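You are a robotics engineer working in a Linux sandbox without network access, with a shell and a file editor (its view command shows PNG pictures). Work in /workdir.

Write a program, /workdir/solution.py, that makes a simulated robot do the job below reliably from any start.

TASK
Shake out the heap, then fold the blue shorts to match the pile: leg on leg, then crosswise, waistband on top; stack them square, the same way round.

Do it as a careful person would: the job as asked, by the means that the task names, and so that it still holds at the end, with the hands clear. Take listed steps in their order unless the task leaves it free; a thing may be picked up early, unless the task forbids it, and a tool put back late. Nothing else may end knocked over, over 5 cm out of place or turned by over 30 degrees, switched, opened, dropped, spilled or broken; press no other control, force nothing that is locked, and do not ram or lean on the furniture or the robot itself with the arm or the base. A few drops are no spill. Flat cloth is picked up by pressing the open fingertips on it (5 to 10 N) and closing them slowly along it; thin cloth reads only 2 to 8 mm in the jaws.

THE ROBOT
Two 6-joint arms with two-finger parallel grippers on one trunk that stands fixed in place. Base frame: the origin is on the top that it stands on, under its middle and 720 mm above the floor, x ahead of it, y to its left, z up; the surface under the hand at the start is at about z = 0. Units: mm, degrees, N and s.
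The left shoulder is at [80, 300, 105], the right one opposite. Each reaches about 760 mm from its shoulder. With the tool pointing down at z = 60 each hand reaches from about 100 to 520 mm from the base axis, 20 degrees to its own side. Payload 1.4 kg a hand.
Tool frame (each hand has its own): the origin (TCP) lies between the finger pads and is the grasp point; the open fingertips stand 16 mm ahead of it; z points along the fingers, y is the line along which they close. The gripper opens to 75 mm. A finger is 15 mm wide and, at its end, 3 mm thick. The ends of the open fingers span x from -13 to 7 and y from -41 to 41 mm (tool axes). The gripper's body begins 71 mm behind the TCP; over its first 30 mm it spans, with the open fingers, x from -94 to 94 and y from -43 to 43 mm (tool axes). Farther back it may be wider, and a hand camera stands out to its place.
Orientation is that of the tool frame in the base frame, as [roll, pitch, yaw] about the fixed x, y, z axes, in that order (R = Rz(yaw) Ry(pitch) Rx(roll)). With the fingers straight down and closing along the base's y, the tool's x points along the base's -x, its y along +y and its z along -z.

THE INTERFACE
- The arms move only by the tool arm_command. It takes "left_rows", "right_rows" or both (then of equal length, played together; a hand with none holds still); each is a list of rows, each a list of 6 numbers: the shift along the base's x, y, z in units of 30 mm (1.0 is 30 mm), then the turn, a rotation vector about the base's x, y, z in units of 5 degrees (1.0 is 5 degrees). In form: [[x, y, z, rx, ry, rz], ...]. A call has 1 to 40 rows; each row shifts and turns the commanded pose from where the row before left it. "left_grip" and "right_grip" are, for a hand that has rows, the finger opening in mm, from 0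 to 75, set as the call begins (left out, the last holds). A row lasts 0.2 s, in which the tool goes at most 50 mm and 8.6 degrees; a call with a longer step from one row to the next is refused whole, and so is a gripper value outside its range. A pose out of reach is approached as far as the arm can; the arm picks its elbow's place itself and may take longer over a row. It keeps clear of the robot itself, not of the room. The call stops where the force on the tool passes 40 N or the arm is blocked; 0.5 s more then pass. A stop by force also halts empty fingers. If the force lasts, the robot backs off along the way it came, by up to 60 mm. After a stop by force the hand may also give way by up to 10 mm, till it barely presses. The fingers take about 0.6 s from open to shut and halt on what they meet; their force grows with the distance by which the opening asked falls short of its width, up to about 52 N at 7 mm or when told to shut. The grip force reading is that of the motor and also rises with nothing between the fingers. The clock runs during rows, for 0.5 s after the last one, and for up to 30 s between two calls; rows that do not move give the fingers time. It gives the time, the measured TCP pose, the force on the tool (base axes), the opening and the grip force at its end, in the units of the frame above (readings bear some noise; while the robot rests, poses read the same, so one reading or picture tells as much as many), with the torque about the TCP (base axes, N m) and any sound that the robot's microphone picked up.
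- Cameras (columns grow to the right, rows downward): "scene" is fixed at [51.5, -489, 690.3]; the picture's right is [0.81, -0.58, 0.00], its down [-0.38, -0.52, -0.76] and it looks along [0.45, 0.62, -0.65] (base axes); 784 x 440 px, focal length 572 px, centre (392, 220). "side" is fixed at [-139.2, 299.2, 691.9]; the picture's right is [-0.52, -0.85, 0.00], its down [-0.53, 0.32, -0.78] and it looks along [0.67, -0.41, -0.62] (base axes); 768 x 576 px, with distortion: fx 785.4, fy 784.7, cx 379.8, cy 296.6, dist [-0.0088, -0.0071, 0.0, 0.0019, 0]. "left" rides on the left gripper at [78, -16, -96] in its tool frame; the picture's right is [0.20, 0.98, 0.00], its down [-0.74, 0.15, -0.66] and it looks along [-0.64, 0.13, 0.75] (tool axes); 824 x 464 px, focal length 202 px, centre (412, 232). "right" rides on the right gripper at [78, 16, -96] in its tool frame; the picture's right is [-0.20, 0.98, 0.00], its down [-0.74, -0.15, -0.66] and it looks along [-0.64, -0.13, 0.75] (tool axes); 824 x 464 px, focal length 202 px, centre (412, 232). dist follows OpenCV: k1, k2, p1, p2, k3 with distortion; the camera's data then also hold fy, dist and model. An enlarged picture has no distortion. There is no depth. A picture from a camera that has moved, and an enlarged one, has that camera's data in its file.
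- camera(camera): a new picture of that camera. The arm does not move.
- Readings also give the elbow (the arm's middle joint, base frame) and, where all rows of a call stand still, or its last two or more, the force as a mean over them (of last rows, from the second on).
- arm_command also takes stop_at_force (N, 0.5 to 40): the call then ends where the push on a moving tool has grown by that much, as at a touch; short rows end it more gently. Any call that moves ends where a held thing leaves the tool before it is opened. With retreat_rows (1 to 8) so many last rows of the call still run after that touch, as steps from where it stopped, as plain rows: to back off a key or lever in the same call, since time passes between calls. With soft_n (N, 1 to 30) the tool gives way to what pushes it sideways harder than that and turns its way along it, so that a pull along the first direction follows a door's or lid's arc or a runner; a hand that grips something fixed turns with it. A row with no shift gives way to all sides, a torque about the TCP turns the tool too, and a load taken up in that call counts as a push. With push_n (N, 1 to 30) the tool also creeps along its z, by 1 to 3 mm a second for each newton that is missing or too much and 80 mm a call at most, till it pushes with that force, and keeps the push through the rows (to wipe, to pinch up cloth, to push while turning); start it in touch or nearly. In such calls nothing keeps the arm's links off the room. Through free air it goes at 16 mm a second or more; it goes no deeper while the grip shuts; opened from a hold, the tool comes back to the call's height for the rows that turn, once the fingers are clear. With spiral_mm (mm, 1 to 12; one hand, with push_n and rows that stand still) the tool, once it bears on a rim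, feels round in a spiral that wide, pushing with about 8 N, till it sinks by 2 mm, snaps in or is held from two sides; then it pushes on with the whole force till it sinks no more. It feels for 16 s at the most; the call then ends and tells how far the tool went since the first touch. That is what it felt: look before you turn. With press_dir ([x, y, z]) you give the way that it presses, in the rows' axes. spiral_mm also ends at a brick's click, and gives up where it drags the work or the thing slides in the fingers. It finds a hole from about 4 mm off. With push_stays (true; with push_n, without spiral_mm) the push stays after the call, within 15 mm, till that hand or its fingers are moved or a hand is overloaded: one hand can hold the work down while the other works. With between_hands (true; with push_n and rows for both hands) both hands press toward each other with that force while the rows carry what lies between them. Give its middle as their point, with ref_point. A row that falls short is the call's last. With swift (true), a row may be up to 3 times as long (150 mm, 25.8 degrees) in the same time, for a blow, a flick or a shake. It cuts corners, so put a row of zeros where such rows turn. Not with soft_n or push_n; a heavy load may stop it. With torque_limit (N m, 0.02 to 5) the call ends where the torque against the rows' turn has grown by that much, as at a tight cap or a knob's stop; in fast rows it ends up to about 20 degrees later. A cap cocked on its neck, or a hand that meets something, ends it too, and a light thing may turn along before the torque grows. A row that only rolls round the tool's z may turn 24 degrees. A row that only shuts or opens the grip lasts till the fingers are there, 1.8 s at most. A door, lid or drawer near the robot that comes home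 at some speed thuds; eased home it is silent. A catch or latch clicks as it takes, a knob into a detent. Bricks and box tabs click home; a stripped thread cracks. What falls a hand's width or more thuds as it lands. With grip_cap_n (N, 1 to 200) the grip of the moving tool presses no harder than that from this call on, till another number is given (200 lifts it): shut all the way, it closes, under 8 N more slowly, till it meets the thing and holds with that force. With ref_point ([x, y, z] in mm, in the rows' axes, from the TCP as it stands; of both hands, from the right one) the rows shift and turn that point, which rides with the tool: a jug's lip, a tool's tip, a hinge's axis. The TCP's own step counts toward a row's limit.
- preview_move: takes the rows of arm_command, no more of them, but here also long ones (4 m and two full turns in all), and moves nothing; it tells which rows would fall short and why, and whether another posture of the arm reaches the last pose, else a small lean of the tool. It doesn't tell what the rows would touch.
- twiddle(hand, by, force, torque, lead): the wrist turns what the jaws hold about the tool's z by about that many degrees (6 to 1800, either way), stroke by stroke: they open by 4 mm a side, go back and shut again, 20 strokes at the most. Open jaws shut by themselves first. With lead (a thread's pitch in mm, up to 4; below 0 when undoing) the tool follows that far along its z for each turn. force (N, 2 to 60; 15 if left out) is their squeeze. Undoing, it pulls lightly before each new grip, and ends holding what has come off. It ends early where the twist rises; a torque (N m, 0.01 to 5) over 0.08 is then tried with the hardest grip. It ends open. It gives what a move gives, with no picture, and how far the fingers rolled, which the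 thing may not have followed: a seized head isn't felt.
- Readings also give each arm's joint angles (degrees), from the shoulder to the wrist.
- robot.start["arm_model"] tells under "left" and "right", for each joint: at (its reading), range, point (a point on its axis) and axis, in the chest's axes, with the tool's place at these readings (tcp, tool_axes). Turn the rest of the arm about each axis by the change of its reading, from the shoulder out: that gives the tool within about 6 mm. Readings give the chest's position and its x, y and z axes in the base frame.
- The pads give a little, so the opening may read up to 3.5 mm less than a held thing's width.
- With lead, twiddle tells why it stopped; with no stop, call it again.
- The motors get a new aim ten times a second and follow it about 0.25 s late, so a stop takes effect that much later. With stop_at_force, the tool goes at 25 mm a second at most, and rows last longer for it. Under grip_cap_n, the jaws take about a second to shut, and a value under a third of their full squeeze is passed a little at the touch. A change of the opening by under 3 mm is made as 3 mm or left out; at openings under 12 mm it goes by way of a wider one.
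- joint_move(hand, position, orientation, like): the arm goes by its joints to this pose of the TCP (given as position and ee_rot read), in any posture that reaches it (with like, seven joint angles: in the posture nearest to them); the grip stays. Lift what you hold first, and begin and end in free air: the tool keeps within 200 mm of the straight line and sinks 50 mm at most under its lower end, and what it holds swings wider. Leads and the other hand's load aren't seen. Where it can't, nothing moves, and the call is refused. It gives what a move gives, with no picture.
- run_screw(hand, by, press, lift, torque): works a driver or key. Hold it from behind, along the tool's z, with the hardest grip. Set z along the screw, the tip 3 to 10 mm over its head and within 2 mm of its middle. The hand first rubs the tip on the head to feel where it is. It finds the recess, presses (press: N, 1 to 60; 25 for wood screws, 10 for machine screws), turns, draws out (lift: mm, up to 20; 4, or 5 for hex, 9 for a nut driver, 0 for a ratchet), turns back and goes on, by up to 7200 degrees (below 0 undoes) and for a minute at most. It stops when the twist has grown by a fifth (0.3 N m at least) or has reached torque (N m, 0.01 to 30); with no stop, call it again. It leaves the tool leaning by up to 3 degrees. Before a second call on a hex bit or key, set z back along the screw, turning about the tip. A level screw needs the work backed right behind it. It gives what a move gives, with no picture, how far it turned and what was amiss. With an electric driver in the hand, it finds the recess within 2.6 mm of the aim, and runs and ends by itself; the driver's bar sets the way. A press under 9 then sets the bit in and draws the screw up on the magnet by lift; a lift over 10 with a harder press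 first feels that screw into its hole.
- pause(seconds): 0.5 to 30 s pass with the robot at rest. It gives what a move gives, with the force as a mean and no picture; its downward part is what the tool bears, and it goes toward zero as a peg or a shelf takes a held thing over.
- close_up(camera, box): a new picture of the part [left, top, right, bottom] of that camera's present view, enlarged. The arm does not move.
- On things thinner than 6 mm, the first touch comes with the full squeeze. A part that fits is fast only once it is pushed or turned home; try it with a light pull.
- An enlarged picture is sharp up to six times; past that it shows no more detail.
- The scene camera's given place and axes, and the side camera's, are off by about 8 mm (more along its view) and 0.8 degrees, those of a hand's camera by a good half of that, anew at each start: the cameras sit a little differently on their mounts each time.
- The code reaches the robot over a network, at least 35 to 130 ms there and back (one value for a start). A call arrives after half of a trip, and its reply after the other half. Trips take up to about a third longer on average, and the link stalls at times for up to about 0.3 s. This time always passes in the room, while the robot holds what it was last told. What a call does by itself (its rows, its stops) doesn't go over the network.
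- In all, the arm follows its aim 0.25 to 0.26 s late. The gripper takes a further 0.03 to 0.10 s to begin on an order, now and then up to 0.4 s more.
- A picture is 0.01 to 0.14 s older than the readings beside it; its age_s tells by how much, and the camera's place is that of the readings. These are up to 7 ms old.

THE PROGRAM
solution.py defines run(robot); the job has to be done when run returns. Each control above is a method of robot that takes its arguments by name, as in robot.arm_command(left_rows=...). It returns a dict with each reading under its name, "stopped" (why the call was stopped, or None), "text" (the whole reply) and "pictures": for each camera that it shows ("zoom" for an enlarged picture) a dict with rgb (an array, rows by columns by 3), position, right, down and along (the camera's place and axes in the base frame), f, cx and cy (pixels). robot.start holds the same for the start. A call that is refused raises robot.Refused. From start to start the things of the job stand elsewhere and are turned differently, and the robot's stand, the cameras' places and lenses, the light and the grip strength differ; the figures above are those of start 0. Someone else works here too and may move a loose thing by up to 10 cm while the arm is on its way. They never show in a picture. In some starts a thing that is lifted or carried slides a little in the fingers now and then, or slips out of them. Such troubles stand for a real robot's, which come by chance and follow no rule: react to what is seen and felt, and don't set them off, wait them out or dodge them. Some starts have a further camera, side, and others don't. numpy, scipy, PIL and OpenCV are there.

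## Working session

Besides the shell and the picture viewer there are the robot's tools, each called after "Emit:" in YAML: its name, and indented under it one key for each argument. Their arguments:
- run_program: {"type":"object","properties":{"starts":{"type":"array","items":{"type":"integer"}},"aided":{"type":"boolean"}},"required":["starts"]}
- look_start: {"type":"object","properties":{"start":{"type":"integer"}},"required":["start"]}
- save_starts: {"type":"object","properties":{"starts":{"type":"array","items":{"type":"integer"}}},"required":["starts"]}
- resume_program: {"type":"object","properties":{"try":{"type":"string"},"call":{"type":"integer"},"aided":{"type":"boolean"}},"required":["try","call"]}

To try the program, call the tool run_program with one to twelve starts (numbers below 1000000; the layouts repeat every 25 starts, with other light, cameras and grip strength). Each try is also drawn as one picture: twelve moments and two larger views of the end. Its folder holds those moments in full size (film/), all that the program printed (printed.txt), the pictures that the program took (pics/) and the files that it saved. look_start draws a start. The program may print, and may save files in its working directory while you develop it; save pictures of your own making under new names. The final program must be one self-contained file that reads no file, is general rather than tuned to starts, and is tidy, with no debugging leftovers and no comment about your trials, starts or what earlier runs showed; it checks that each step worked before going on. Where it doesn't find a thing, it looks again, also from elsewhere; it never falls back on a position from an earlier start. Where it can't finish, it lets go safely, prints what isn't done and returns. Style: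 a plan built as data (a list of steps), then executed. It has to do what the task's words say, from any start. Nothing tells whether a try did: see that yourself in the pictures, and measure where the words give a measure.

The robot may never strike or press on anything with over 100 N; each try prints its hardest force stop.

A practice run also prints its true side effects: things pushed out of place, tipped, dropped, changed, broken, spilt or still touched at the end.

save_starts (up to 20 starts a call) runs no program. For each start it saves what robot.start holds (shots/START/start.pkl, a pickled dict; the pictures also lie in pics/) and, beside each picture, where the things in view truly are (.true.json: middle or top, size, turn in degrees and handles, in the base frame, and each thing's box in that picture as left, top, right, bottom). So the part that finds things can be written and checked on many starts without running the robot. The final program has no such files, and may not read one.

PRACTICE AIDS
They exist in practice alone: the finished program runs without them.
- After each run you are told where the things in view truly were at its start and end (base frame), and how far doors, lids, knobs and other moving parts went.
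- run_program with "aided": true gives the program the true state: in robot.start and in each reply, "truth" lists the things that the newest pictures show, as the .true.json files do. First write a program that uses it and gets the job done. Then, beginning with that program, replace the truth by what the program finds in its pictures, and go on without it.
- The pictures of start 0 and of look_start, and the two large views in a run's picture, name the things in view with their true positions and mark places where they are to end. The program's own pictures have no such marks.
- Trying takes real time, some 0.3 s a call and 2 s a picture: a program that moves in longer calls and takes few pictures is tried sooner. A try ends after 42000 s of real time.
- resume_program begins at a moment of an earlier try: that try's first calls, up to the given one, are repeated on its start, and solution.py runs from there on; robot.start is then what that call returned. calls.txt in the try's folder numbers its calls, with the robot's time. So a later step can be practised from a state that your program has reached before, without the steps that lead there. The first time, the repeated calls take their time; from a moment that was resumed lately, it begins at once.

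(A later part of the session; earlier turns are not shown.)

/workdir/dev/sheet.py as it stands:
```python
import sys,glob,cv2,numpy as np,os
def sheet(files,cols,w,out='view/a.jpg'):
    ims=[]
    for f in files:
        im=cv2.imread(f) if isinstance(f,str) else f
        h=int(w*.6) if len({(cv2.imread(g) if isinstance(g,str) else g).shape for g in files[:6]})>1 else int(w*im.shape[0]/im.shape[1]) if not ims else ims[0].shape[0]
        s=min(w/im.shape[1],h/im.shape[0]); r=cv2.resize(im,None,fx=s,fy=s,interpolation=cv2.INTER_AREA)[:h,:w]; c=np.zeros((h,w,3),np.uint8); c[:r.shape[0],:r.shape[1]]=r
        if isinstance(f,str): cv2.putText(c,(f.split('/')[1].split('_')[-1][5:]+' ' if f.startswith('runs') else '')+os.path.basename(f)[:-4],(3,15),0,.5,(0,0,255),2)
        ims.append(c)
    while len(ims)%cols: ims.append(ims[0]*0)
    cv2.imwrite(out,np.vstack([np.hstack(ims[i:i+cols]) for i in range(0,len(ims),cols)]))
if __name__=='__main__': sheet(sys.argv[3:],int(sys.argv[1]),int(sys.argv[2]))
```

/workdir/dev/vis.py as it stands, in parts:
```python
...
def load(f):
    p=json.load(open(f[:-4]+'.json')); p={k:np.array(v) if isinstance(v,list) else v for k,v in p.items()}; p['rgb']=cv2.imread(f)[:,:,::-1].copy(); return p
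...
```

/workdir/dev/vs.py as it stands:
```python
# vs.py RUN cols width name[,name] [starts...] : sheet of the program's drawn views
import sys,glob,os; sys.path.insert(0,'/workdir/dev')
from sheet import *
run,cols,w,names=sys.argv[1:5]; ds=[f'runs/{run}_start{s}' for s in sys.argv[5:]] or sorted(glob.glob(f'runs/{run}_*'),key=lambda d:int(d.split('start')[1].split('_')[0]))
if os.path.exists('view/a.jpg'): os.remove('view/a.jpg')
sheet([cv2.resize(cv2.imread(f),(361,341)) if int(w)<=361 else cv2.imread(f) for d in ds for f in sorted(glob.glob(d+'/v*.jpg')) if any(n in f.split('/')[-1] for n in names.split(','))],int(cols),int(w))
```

View /workdir/view/a.jpg

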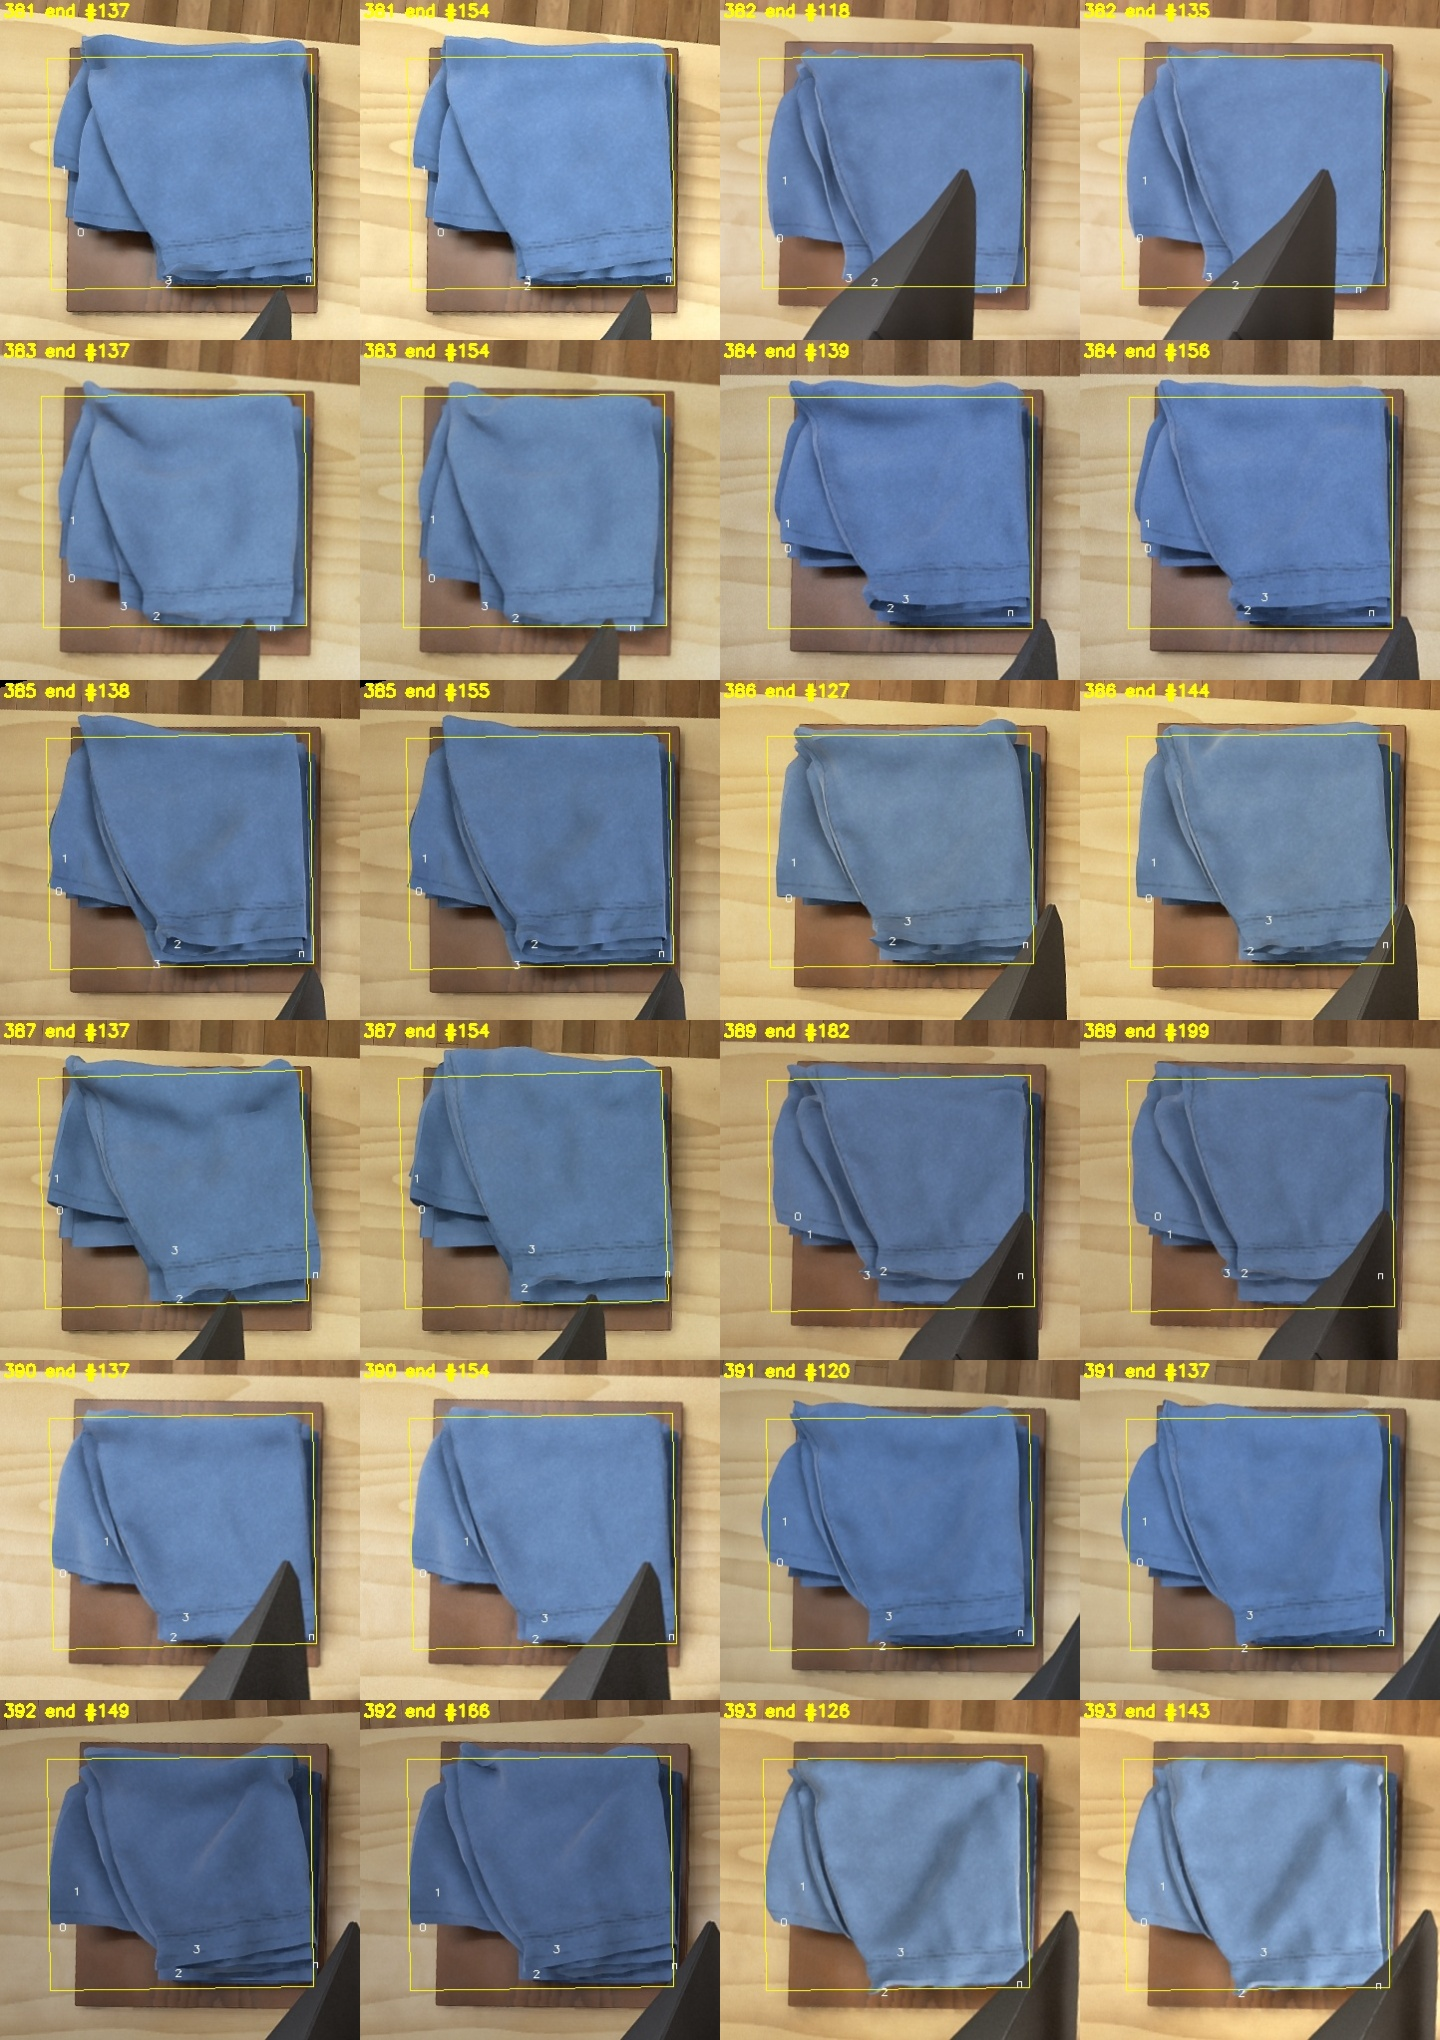

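```bash
cd /workdir; for d in runs/042_*; do echo -n "${d##*start} "; grep -a "^grips\|^across\|^placed\|^edges" $d/log.txt | head -4 | sed 's/\.0//g; s/, /,/g' | tr '\n' ' '; grep -a "^end" $d/log.txt | head -1 | sed 's/.*\]\] //; s/\[[0-9.]*, -[0-9.]*\]$//'; done; python3 dev/rg.py 042 | cut -c1-170
```

```text
381 grips [[261,235],[225,35]] 198 198 across -11 261 10 134 placed 10 [[244,229],[236,36]] [70. 67.] edges [ -8. -11.  17.   9.] 92.0 pile [2. 2.] -1 
382 grips [[254,248],[229,38]] 206 203 across -7 276 8 132 placed 10 [[243,230],[232,31]] [73. 66.] edges [-8. -1.  9. 17.] 91.0 pile [ 2. -9.] -1 
383 grips [[250,230],[226,52]] 174 181 across -1 258 13 136 placed 10 [[237,220],[228,51]] [77. 65.] edges [-8. -5. 13.  3.] 91.0 pile [ 1. -7.] 0 
384 grips [[253,241],[217,48]] 192 192 across -2 267 11 136 placed 10 [[242,225],[229,40]] [69. 68.] edges [-0. -9. 13.  7.] 93.0 pile [4. 1.] 0 
385 grips [[257,246],[225,48]] 196 199 across 0 268 11 137 placed 10 [[240,231],[231,41]] [70. 65.] edges [-8. -5. 15. 15.] 85.0 pile [1. 0.] -1 
386 grips [[255,242],[224,48]] 191 195 across 0 269 11 135 placed 10 [[243,227],[235,40]] [64. 69.] edges [ -6. -11.  11.   5.] 104.0 pile [0. 1.] -1 
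387 grips [[256,248],[224,48]] 198 198 across -1 272 10 136 placed 10 [[240,231],[232,38]] [72. 68.] edges [-50.   9. -37.   1.] 99.0 pile [-1. -7.] -2 
389 grips [[250,236],[221,33]] 201 202 across -16 276 6 128 placed 10 [[236,227],[225,29]] [68. 66.] edges [ -4. -17.  13.  11.] 94.0 pile [4. 1.] -1 
390 grips [[254,239],[223,42]] 195 201 across -4 269 10 132 placed 10 [[239,227],[233,36]] [71. 67.] edges [  0. -11.   5.  13.] 85.0 pile [2. 4.] -1 
391 grips [[250,241],[219,48]] 190 190 across -1 267 11 135 placed 10 [[233,229],[228,42]] [66. 68.] edges [-4. -5. 11. 17.] 93.0 pile [3. 0.] -1 
392 grips [[244,228],[222,51]] 173 172 across -2 272 10 129 placed 10 [[232,213],[224,43]] [70. 66.] edges [  2. -19.  11.   9.] 99.0 pile [4. 1.] -1 
393 grips [[243,245],[222,45]] 196 196 across -3 273 9 133 placed 10 [[236,228],[226,36]] [66. 65.] edges [-6. -7. -1. 17.] 91.0 pile [ 4. -4.] -1 
381 skew 10.2 line  2.4 hemY [226. 266.] hi 284 n [6. 5.] | pred hem [275. 309.] n -27 | got hem [267 287] n [ 7 -6] y -6 267 | d [ -8. -22.  21.]
382 skew  6.8 line  3.2 hemY [266. 260.] hi 287 n [15. 11.] | pred hem [284. 272.] n -24 | got hem [283 276] n [-6 20] y -15 283 | d [-1.  4. 44.]
383 skew  7.7 line  3.0 hemY [219. 267.] hi 278 n [7. 9.] | pred hem [249. 291.] n -21 | got hem [269 267] n [-5 27] y 9 269 | d [ 20. -24.  48.]
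384 skew 10.6 line  4.0 hemY [255. 260.] hi 280 n [18. 19.] | pred hem [297. 302.] n -16 | got hem [282 281] n [17 12] y -9 282 | d [-15. -21.  28.]
385 skew  9.2 line  2.7 hemY [269. 251.] hi 281 n [19.  4.] | pred hem [296. 284.] n -31 | got hem [293 284] n [11  0] y 1 293 | d [-3.  0. 31.]
386 skew  9.1 line  2.4 hemY [254. 254.] hi 282 n [19. 15.] | pred hem [288. 286.] n -20 | got hem [281 274] n [21 -4] y -11 281 | d [ -7. -12.  16.]
387 skew  9.1 line  2.4 hemY [216. 264.] hi 286 n [28.  0.] | pred hem [232. 284.] n -44 | got hem [284 286] n [ 30 -22] y -25 284 | d [52.  2. 22.]
389 skew  8.1 line  3.2 hemY [255. 227.] hi 293 n [54.  4.] | pred hem [287. 265.] n -16 | got hem [270 257] n [35  2] y -6 296 | d [-17.  -8.  18.]
390 skew  8.9 line  1.8 hemY [270. 259.] hi 282 n [14. -7.] | pred hem [305. 291.] n -39 | got hem [292 237] n [ 8 -7] y -7 305 | d [-13. -54.  32.]
391 skew  9.1 line  1.5 hemY [251. 248.] hi 279 n [24. -0.] | pred hem [283. 280.] n -36 | got hem [291 284] n [14  2] y -1 303 | d [ 8.  4. 38.]
392 skew  7.1 line  2.7 hemY [251. 234.] hi 286 n [36.  5.] | pred hem [279. 258.] n -21 | got hem [288 270] n [ 26 -16] y -16 288 | d [ 9. 12.  5.]
393 skew  6.0 line  3.0 hemY [269. 251.] hi 283 n [11.  8.] | pred hem [286. 268.] n -21 | got hem [281 258] n [ 2 -2] y -6 296 | d [ -5. -10.  19.]
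```

```bash
cd /workdir; python3 dev/vs.py 042 4 360 first,half 387; grep -a "^span\|^TROUBLE\|^legs\|^TRY\|^pinch" runs/042_start387/log.txt | sed -n '14,$p' | sed 's/array//g; s/\.0//g' | cut -c1-190
```

```text
TRY 7 {0: (3.5, 60, 5, ([ 4., -7.,  6.])), 1: (2.85, 75, 3.8, ([-0.3,  4. ,  9. ]))}
span 350
pinch 14.4 [[-35, 50, 56, 61, -8, -34], [71, 13, 117, 30, 32, 68]] {0: (([462.,  20.,   0.]), -2, -2), 1: (([258.,  10.,   0.]), -2, 1)}
TRY 7 {0: (4.5, 75, 8.1, ([ 4.9, 16.1,  4.5])), 1: (3.5, 75, 7.6, ([ 6.8, 29.4,  8.3]))}
span 201 [ -68.   37.   30.   56.  -28. -115.] [ 72.  64. -22.]
pinch 0 [[30, -10, 80, 80, 0, 0], [-19, 12, 104, 58, -1, -19]] {1: (([ 343., -404.,   47.]), 2, 2)}
TRY 7 {1: (1.5, 50, 6.5, ([ 1.3, -6. , -1.5]))}
TROUBLE leave the shorts on the pile they lie askew
pinch 5.6 [[-74, -16, 149, 12, -19, -27], [36, 19, 122, 36, -36, 86]] {0: (([179.,  51.,   0.]), -42, -43), 1: (([237., -11.,   0.]), -48, -49)}
TRY 7 {0: (1.9, 40, 2.9, ([-9.5,  2.8,  1.8])), 1: (1.9, 40, 3.4, ([ 3.7,  8.5, 13.5]))}
span 158 133
TROUBLE spread the shorts by their waistband the hands held only a part of the waistband
pinch 4.2 [[-24, -19, 145, 54, -4, -115], [75, 12, 115, 35, -3, -10]] {0: (([214., 203.,   0.]), 90, 89), 1: (([167.,   7.,   0.]), 90, 87)}
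TRY 7 {0: (1.9, 40, 2.3, ([-3.8,  5.2, -0.1])), 1: (1.9, 40, 0.7, ([ 7.2, -1. ,  6. ]))}
TRY 4 {1: (1.9, 40, 0.7, ([14.3,  1.5,  5.4]))}
TRY 4 {1: (1.9, 40, 0.7, ([14.4,  1. ,  4.7]))}
TROUBLE spread the shorts by their waistband the jaws did not catch all of the cloth
pinch 0.7 [[-36, -16, 142, 45, 7, 51], [70, 6, 122, 32, -6, -17]] {0: (([218., 200.,   0.]), -90, -90), 1: (([186., -15.,   0.]), 90, 90)}
TRY 7 {0: (1.9, 40, 2.5, ([-5.9,  1.9,  0.7])), 1: (1.9, 40, 2.9, ([ 6.7, -0.7,  5.2]))}
span 290 259
TROUBLE spread the shorts by their waistband the hands held only a part of the waistband
pinch 3.7 [[-20, -28, 150, 48, 19, 63], [74, 15, 117, 7, -8, -8]] {0: (([204., 225.,   0.]), -90, -87), 1: (([183., 113.,   0.]), 90, 87)}
TRY 7 {0: (1.9, 40, 2.5, ([-5.4,  3.8,  0.7])), 1: (1.9, 40, 2.9, ([ 3.3,  2.6, 10. ]))}
span 184 156
TROUBLE spread the shorts by their waistband the hands held only a part of the waistband
pinch 1.6 [[-31, -24, 148, 44, 16, 55], [69, 11, 117, 28, -8, -18]] {0: (([206., 195.,   0.]), -90, -90), 1: (([202.,  23.,   0.]), 90, 90)}
TRY 7 {0: (1.9, 40, 2.5, ([-4.3,  4.6,  1.6])), 1: (1.9, 40, 3.4, ([10.2, -1. ,  6.3]))}
span 248 215
TROUBLE spread the shorts by their waistband the hands held only a part of the waistband
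pinch 3.3 [[-17, -24, 149, 43, 26, 67], [72, 18, 110, 20, -8, -12]] {0: (([219., 204.,   0.]), -90, -89), 1: (([198.,  92.,   0.]), 90, 88)}
TRY 7 {0: (1.9, 40, 2.9, ([-5.8,  2.3,  1.9])), 1: (1.9, 40, 2.9, ([4.9, 3.4, 7.5]))}
span 184 144
TROUBLE spread the shorts by their waistband the hands held only a part of the waistband
pinch 1887.4 [[6, 13, 137, 55, 30, -46], [79, 25, 103, 26, -3, -113]] {0: (([207., 192.,   0.]), 90, 57), 1: (([203., 162.,   0.]), 90, -165)}
TROUBLE spread the shorts by their waistband the cloth is out of reach
pinch 1887.4 [[6, 13, 137, 55, 30, -46], [79, 25, 103, 26, -3, -113]] {0: (([207., 192.,   0.]), 90, 57), 1: (([203., 162.,   0.]), 90, -165)}
TROUBLE spread the shorts by their waistband the cloth is out of reach
pinch 1887.4 [[6, 13, 137, 55, 30, -46], [79, 25, 103, 26, -3, -113]] {0: (([207., 192.,   0.]), 90, 57), 1: (([203., 162.,   0.]), 90, -165)}
TROUBLE spread the shorts by their waistband the cloth is out of reach
pinch 2.2 [[30, -10, 80, 80, 0, 0], [23, 64, 30, 65, 5, 25]] {1: (([574., -85.,   0.]), -1, 0)}
TRY 7 {1: (1.5, 50, 2.3, ([ 4.8, -3. ,  7. ]))}
TROUBLE spread the shorts by their waistband the arms were stopped (stopped in row 2 (right hand): the arm was blocked; the commanded pose is now the measured one)
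```

View /workdir/view/a.jpg

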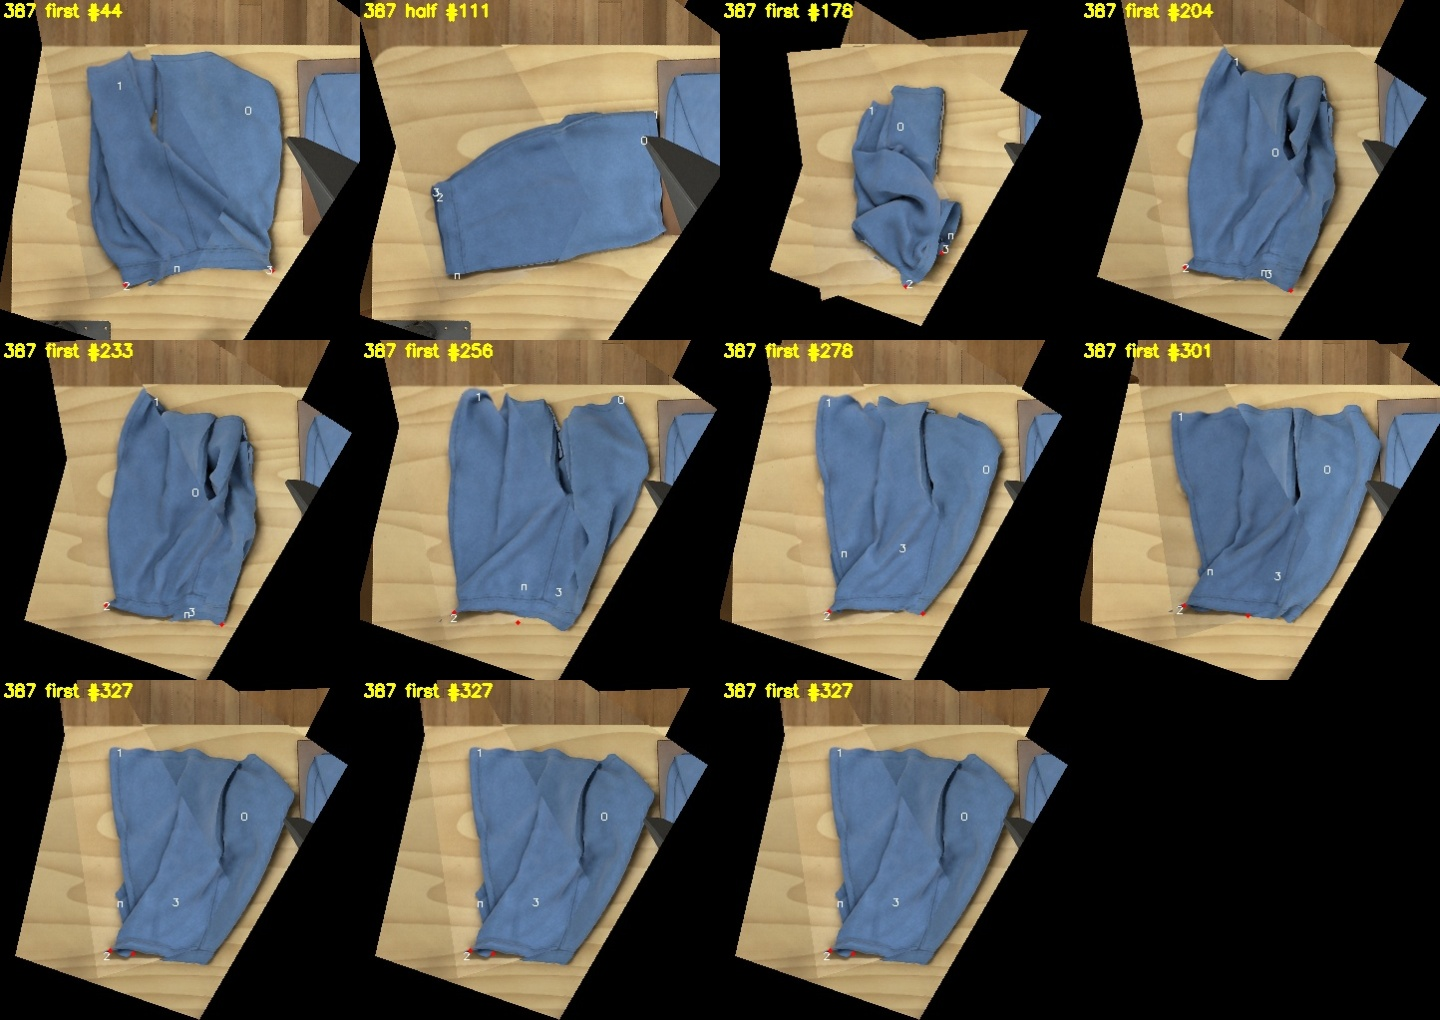

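```bash
cd /workdir; cat src/d_cal.py; cat dev/data.py; python3 - <<'EOF'
import pickle
def calls(d):
    f=open(d+'/calls.pkl','rb')
    while True:
        try: yield pickle.load(f)
        except EOFError: return
for s in (381,383):
    T=[r['truth'] for n,name,kw,r in calls(f'runs/042_start{s}') if r.get('truth')]
    for t in T[-1]:
        if 'shorts' in t['name']: print(s,{k:v for k,v in t.items() if k not in('box','boxes')})
EOF
```

```text
# ---------------------------------------------------------------------------- truing the cameras

GRIPPER_OUTLINE = np.array([[345, 180], [480, 180], [625, 300], [560, 464], [265, 464], [200, 300]])
# The likely errors of a hand's camera: those that last, and those of a single picture.
LASTING = np.array([0.5, 0.25, 0.25, 2.1, 1.4, 2.7, 1.2, 1.2, 1.5, 0.3, 0.3, 0.3])
PASSING = np.array([0.19, 0.2, 0.05, 0.05, 0.38, 0.2, 1.0, 1.0, 1.0, 0.08, 0.08, 0.08])


class Landmarks:
    """Features of a picture: as marks on the table top, and as directions into the room."""

    TABLE = Grid((250, -150), (550, 750), 2.0).raised(0)
    AROUND, ABOVE = np.meshgrid(np.arange(-180, 180, 0.25), np.radians(np.arange(-55, 35, 0.25)))
    ROOM = 1e6 * np.dstack([along(AROUND), np.tan(ABOVE)])

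    def __init__(self, picture):
        self.picture = picture
        self.grey = cv2.GaussianBlur(np.log(picture.rgb @ np.float32([0.5, 0.3, 0.2]) + 20),
                                     (0, 0), 0.7)
        free = cv2.fillPoly(np.ones(self.grey.shape, np.uint8), [GRIPPER_OUTLINE], 0)
        cloth = grown(blurred(blueness(picture.rgb), 2) - picture.wood_blue > 0.43, 2)
        self.kinds = [self.find(self.TABLE, free & ~cloth), self.find(self.ROOM, free)]

    def find(self, points, free):
        uv = self.picture.pixels(points).astype(np.float32)
        free = cv2.erode(cv2.remap(free, uv, None, cv2.INTER_NEAREST), np.ones((15, 15)))
        x, y, width, height = cv2.boundingRect(free)
        if min(width, height) < 30:
            return None
        uv, free = uv[y:y + height, x:x + width], free[y:y + height, x:x + width]
        flat = cv2.remap(self.grey, uv, None, cv2.INTER_LINEAR, None, cv2.BORDER_REPLICATE)
        flat -= cv2.GaussianBlur(flat, (0, 0), 12)
        flat /= np.sqrt(cv2.GaussianBlur(flat * flat, (0, 0), 12)) + 0.02
        flat = np.clip(128 + 60 * flat, 0, 255).astype(np.uint8)
        sift = cv2.SIFT_create(1200, contrastThreshold=0.02, edgeThreshold=12)
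        keys = list({key.pt: key for key in sift.detect(flat, free)}.values())
        if len(keys) < 10:
            return None
        for key in keys:
            key.angle = 0
        keys, looks = sift.compute(flat, keys)
        spots = np.float32([key.pt for key in keys])
        rays = self.picture.rays(cv2.remap(uv, spots[None], None, cv2.INTER_LINEAR)[0])
        return spots + np.float32([x, y]), unit(np.sqrt(looks)).astype(np.float32), rays

    def shared(self, other, kind):
        """Pairs of rays, one of each camera, that go to the same feature."""
        a, b = self.kinds[kind], other.kinds[kind]
        if a is None or b is None:
            return np.zeros((0, 2, 3))
        unlike = 2 - 2 * a[1] @ b[1].T
        unlike[cdist(a[0], b[0]) > (75, 100)[kind]] = 0.9
        match, (best, second) = unlike.argmin(1), np.partition(unlike, 1, axis=1)[:, :2].T
        good = (unlike.argmin(0)[match] == np.arange(len(match))) & (best < 0.6 * second)
        good = np.flatnonzero(good & (best < 0.2))
        good = good[np.argsort(best[good])[:80]]
        return np.stack([a[2][good], b[2][match[good]]], 1)


def true_up(loose, fixed=(), lasting=0.0):
    """Moves the loose pictures' cameras till all agree; gives each hand's lasting errors."""
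    marks, pictures = [*loose, *fixed], [mark.picture for mark in loose]
    pairs = [(i, j) for i in range(len(loose)) for j in range(i + 1, len(marks))]
    ties = []
    for kind in (0, 1):
        rays = [marks[i].shared(marks[j], kind) for i, j in pairs]
        ties.append((np.repeat(pairs, [len(r) for r in rays], axis=0), np.concatenate(rays)))

    def gaps(moved=0, *camera):
        places = np.array([mark.picture.place for mark in marks])
        axes = np.array([mark.picture.axes for mark in marks])
        if camera:
            places[moved], axes[moved] = camera
        (eye, ray), (far_eye, far_ray) = [
            (places[who], np.einsum("nkij,nkj->nki", axes[who], rays)) for who, rays in ties]
        depth = -eye[..., 2] / np.minimum(ray[..., 2], -0.05)
        hits = (eye + ray * depth[..., None])[..., :2]
        planes = np.cross(far_eye[:, :1] - far_eye[:, 1:], far_ray)
        skew = (planes[:, 0] * far_ray[:, 1]).sum(1) / (norm(planes).mean(1) + 10)
        return np.vstack([(hits[:, 0] - hits[:, 1]) / (0.005 * norm(depth))[:, None],
                          np.outer(skew / 0.003, [1, 0])])

    owners = np.eye(2)[:, [picture.h for picture in pictures]]
    effect = np.vstack([np.kron(owners, lasting * np.eye(12)),
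                        np.kron(np.eye(len(loose)), np.diag(PASSING))])
    x = np.zeros(len(effect))
    for scale in (25, 20, 14, 10, 7, 5, 3, 2, 2, 1.4, 1, 1):
        gap = gaps()
        weight = 1 / (1 + (gap ** 2).sum(1, keepdims=True) / scale ** 2)
        slope = effect @ [((gaps(i, *camera) - gap) * weight).ravel() / 1e-3
                          for i, picture in enumerate(pictures)
                          for camera in zip(*picture.camera(picture.errors + 1e-3 * np.eye(12)))]
        pull = slope @ (gap * weight).ravel() + x
        step = -np.linalg.solve(slope @ slope.T + np.eye(len(x)), pull)
        x += step
        for picture, change in zip(pictures, (step @ effect).reshape(-1, 12)):
            picture.corrected(picture.errors + change)
    return lasting * x[:24].reshape(2, 12)


# The ends of the left hand's open fingers in its pictures, as pixels from their tips.
FINGER_ENDS = np.array([[[-1, 0], [1, 0], [2, 8], [-1, 26], [-22, 26]],
                        [[-1, 0], [1, 0], [18, 26], [-8, 26], [-6, 10]]])


def mount_error(pictures):
    """How far a hand's camera sits from its given place (tool axes), judged by the fingertips."""
    last, h = pictures[-1], pictures[-1].h
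    light = np.log(np.max([picture.rgb.max(-1) for picture in pictures], 0) + np.float32(40))
    tips, axes, _ = skeleton(last.q)
    ends = tips[h] + np.array([[5, -39.4, 0], [5, 39.4, 0]]) @ axes[h].T
    across, gaps = [], []
    for end, shape in zip(ends, FINGER_ENDS[::-1] * [-1, 1] if h else FINGER_ENDS):
        wedge = cv2.fillPoly(np.ones((36, 49), np.float32), [np.int32(shape + [24, 9])], 0)
        u, v = np.rint(last.pixels(end)).astype(int)
        likeness = cv2.matchTemplate(light[v - 34:v + 52, u - 49:u + 50], wedge,
                                     cv2.TM_CCOEFF_NORMED, mask=np.float32(grown(wedge == 0, 4)))
        _, best, _, spot = cv2.minMaxLoc(np.nan_to_num(likeness, posinf=0))
        ray = last.axes @ last.rays(np.add(spot, (u - 25, v - 25)))
        across.append((np.eye(3) - np.outer(ray, ray)) * (best > 0.6))
        gaps.append(across[-1] @ (end - last.place))
    return np.linalg.solve(sum(across) + 0.05 * np.eye(3), sum(gaps)) @ axes[h]


import sys,os,time; sys.path.insert(0,'/workdir/dev')
from tops import *; from core import *
np.set_printoptions(suppress=True,precision=1,linewidth=200)
class Run:
    def __init__(s,run,start):
        s.d=f'/workdir/runs/{run}_start{start}'; s.C=calls(s.d); s.start=start; s.marks=None; s.cache=pickle.load(open(s.d+'/errs.pkl','rb')) if os.path.exists(s.d+'/errs.pkl') else {}
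        s.shots=[n for n,c in s.C.items() if c[1]=='camera' and c[2]['camera'] in HANDS]; s.zooms=[n for n,c in s.C.items() if c[1]=='close_up']; s.ref=[k for k in s.shots if k<(s.zooms or [99])[0]]
    def q(s,n):
        r=[c[3] for k,c in s.C.items() if k<=n and 'left_joint angles' in c[3]][-1]; a=np.array([r[h+'_joint angles'] for h in HANDS]); return (np.delete(a,2,1)-[0,0,0,0,90,0])*[[-1,1,1,1,-1,-1],[1]*6]
    def raw0(s,n): return Picture(load(s.C[n][4]),HANDS.index(s.C[n][2]['camera']),s.q(n),s.q(0))
    def errors(s):
        if 'E' not in s.cache: s.survey()
        return s.cache['E']
    def body(s,n): return Body(s.q(0),s.errors()[:,:6])(s.q(n))
    def raw(s,n): p=s.raw0(n); return p.corrected(s.errors()[p.h].copy())
    def hovers(s):
        out=[]; import re
        for l in open(s.d+'/log.txt'):
            if l.startswith('pinch'): pts={int(h):np.array(eval(p))[:2] for h,p in re.findall(r'(\d): \(array\((\[.*?\])',l)}
            if ' camera ' in l: n=int(l.split()[0][1:])
            if l.startswith('shift'): h=int(l.split()[1]); out.append((n,h,pts[h],l.strip()[8:]))
        return out
    def save(s): pickle.dump(s.cache,open(s.d+'/errs.pkl','wb'))
    def survey(s):
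        P=[s.raw0(n) for n in s.ref]; E=np.zeros((2,12)); E[:,6:9]=[mount_error(P[h::2]) for h in(0,1)]; s.marks=[Landmarks(p.corrected(E[p.h].copy())) for p in P]
        if 'E' in s.cache:
            for n,p in zip(s.ref,P): p.corrected(s.cache[n])
        else: s.cache['E']=E+true_up(s.marks,lasting=LASTING); s.cache.update({n:p.errors for n,p in zip(s.ref,P)}); s.save()
    def pic(s,n):
        p=s.raw(n); m=max(k for k in s.shots if k<=n and s.C[k][2]['camera']==HANDS[p.h])
        if m not in s.cache:
            if not s.marks: s.survey()
            q=s.raw(m); true_up([Landmarks(q)],s.marks); s.cache[m]=q.errors; s.save()
        return p.corrected(s.cache[m])
    def truth(s,n,name='blue shorts'):
        for k in range(n,-1,-1):
            for t in s.C[k][3].get('truth') or []:
                if t['name']==name and not(name=='folded shorts' and t['centre'][2]<25): return t
def show(g,rgb): return np.ascontiguousarray(rgb[::-1,::-1,::-1])
def px(g,p): return (2*g.half-g.cells(p))[...,::-1].round().astype(np.int32)
def mark(im,g,p,t,col=(0,0,255)): x,y=px(g,p); cv2.circle(im,(int(x),int(y)),2,col,-1); cv2.putText(im,t,(int(x)+3,int(y)),0,.6,col,2)
def poly(im,g,P,col=(0,255,255),closed=True): cv2.polylines(im,[px(g,np.array(P))],closed,col,1)
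def rect(t): return np.array(t['centre'][:2])+np.array([[1,1],[1,-1],[-1,-1],[-1,1]])*t['size'][:2]/2@spin(2,t['yaw'])[:2,:2].T
def label(im,t): cv2.putText(im,t,(5,22),0,.7,(0,0,0),4); cv2.putText(im,t,(5,22),0,.7,(0,255,255),2); return im

def saved(run,start,name):
    """the views that the program drew"""
    R=Run(run,start); out=[]
    for f in sorted(glob.glob(f'{R.d}/v*_{name}*.pkl')):
        n,mid,half,z,poses=pickle.load(open(f,'rb'))[:5]; pics=[R.raw(k) for k in [k for k in R.zooms if k<=n][-len(poses):]]
        for p,c in zip(pics,poses): p.place,p.axes=c
        t=R.truth(7,'folded shorts'); g=Grid(mid,half,2.); v=View(g,pics,z,grown(filled(g,Frame(Frame(np.array(t['centre'][:2]),t['yaw']-90).place([-136,-145]),t['yaw']-90).place(FOLDED)),12)&(z<20)); v.n=n; v.R=R; out.append(v)
    return out
381 {'name': 'blue shorts', 'centre': [460.0, -377.0, 54.0], 'corners': [[572.0, -218.0, 49.0], [357.0, -242.0, 54.0], [331.0, -521.0, 57.0], [580.0, -485.0, 72.0]], 'top_z': 79.0, 'own_corners': [[357.0, -242.0, 54.0], [430.0, -213.0, 44.0], [303.0, -353.0, 61.0], [310.0, -352.0, 53.0]], 'lies_open': 0.3, 'neck': [331.0, -521.0, 57.0]}
381 {'name': 'folded shorts', 'centre': [441.0, -355.0, 34.0], 'size': [317.0, 278.0, 16.0], 'yaw': 97.0, 'tilt': 0, 'foot_top_z': [26.0, 42.0]}
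381 {'name': 'folded shorts', 'centre': [459.0, -355.0, 18.0], 'size': [317.0, 278.0, 16.0], 'yaw': 94.0, 'tilt': 0, 'foot_top_z': [7.0, 28.0]}
383 {'name': 'blue shorts', 'centre': [453.0, -379.0, 55.0], 'corners': [[353.0, -243.0, 52.0], [312.0, -499.0, 43.0], [567.0, -485.0, 72.0], [586.0, -242.0, 45.0]], 'top_z': 84.0, 'own_corners': [[353.0, -243.0, 52.0], [424.0, -239.0, 44.0], [313.0, -348.0, 56.0], [324.0, -309.0, 52.0]], 'lies_open': 0.28, 'neck': [313.0, -490.0, 40.0]}
383 {'name': 'folded shorts', 'centre': [443.0, -360.0, 34.0], 'size': [317.0, 278.0, 16.0], 'yaw': 95.0, 'tilt': 0, 'foot_top_z': [26.0, 42.0]}
383 {'name': 'folded shorts', 'centre': [462.0, -360.0, 18.0], 'size': [317.0, 278.0, 16.0], 'yaw': 93.0, 'tilt': 0, 'foot_top_z': [7.0, 28.0]}
```

```bash
cd /workdir; python3 dev/vs.py 042 4 360 half; for s in 389 392; do grep -a "^halved\|^TRY\|^grips" runs/042_start$s/log.txt | tail -7| sed 's/array//g; s/\.0//g' | cut -c1-150; done; grep -a -h "^halved" runs/042_*/log.txt | tr '\n' ';'
```

```text
halved -78 0.87 [ -3.  -16.6] [472.1 293.3]
TRY 7 {0: (4.5, 75, 3.1, ([-1.3, 24. ,  2.3])), 1: (3.5, 75, 5.9, ([ 0.4, 33.2,  9.3]))}
TRY 4 {0: (4.5, 75, 3.8, ([-2.8, 29.4,  0.8]))}
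TRY 4 {0: (4.5, 75, 4.2, ([-8.3, 34.8,  0.2]))}
halved -76 0.8 [ 39.6 -25.4] [482.2 292.6]
TRY 7 {0: (4, 75, 7.3, ([ 3.5, 18.9,  3.1])), 1: (3.5, 75, 8.4, ([ 1.8, 36. ,  9.6]))}
grips [[250, 236], [221, 33]] 201 202
halved -81 0.9 [-4.1 -6.9] [477.6 291.1]
TRY 7 {0: (4.5, 75, 2.9, ([-0.6, 25.9,  2.7])), 1: (3.5, 75, 5.7, ([ 7. , 32.3, 10.8]))}
TRY 4 {0: (4.5, 75, 3.1, ([-10.7,  30.2,   1.5]))}
TRY 4 {0: (4.5, 75, 3.1, ([-16.6,  25.9,   1. ]))}
halved -77 0.86 [ 25.3 -10.8] [479.3 286.3]
TRY 7 {0: (4, 75, 6, ([-1.5, 27.7,  4.3])), 1: (3.5, 75, 7, ([ 8. , 32.6, 11.5]))}
grips [[244, 228], [222, 51]] 173 172
halved -80 0.91 [-10.  -10.8] [490.4 283.6];halved -78 0.89 [-3.  -6.6] [488.1 287.3];halved -80 0.91 [ -2.4 -19.3] [484.7 277.5];halved -80 0.92 [-2.3 -3.7] [473.6 279.6];halved -81 0.93 [ 0.  -2.6] [475.2 281.4];halved -78 0.93 [-2.2 -4.1] [480.  281.5];halved -82 0.91 [-0.6 -4.3] [470.6 285.8];halved -78 0.87 [ -3.  -16.6] [472.1 293.3];halved -76 0.8 [ 39.6 -25.4] [482.2 292.6];halved -81 0.92 [-2.3 -7.9] [473.4 281.6];halved -79 0.92 [-1.6 -3.3] [473.5 278.6];halved -81 0.9 [-4.1 -6.9] [477.6 291.1];halved -77 0.86 [ 25.3 -10.8] [479.3 286.3];halved -77 0.91 [-7.8 -4.2] [476.4 283.3];
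```

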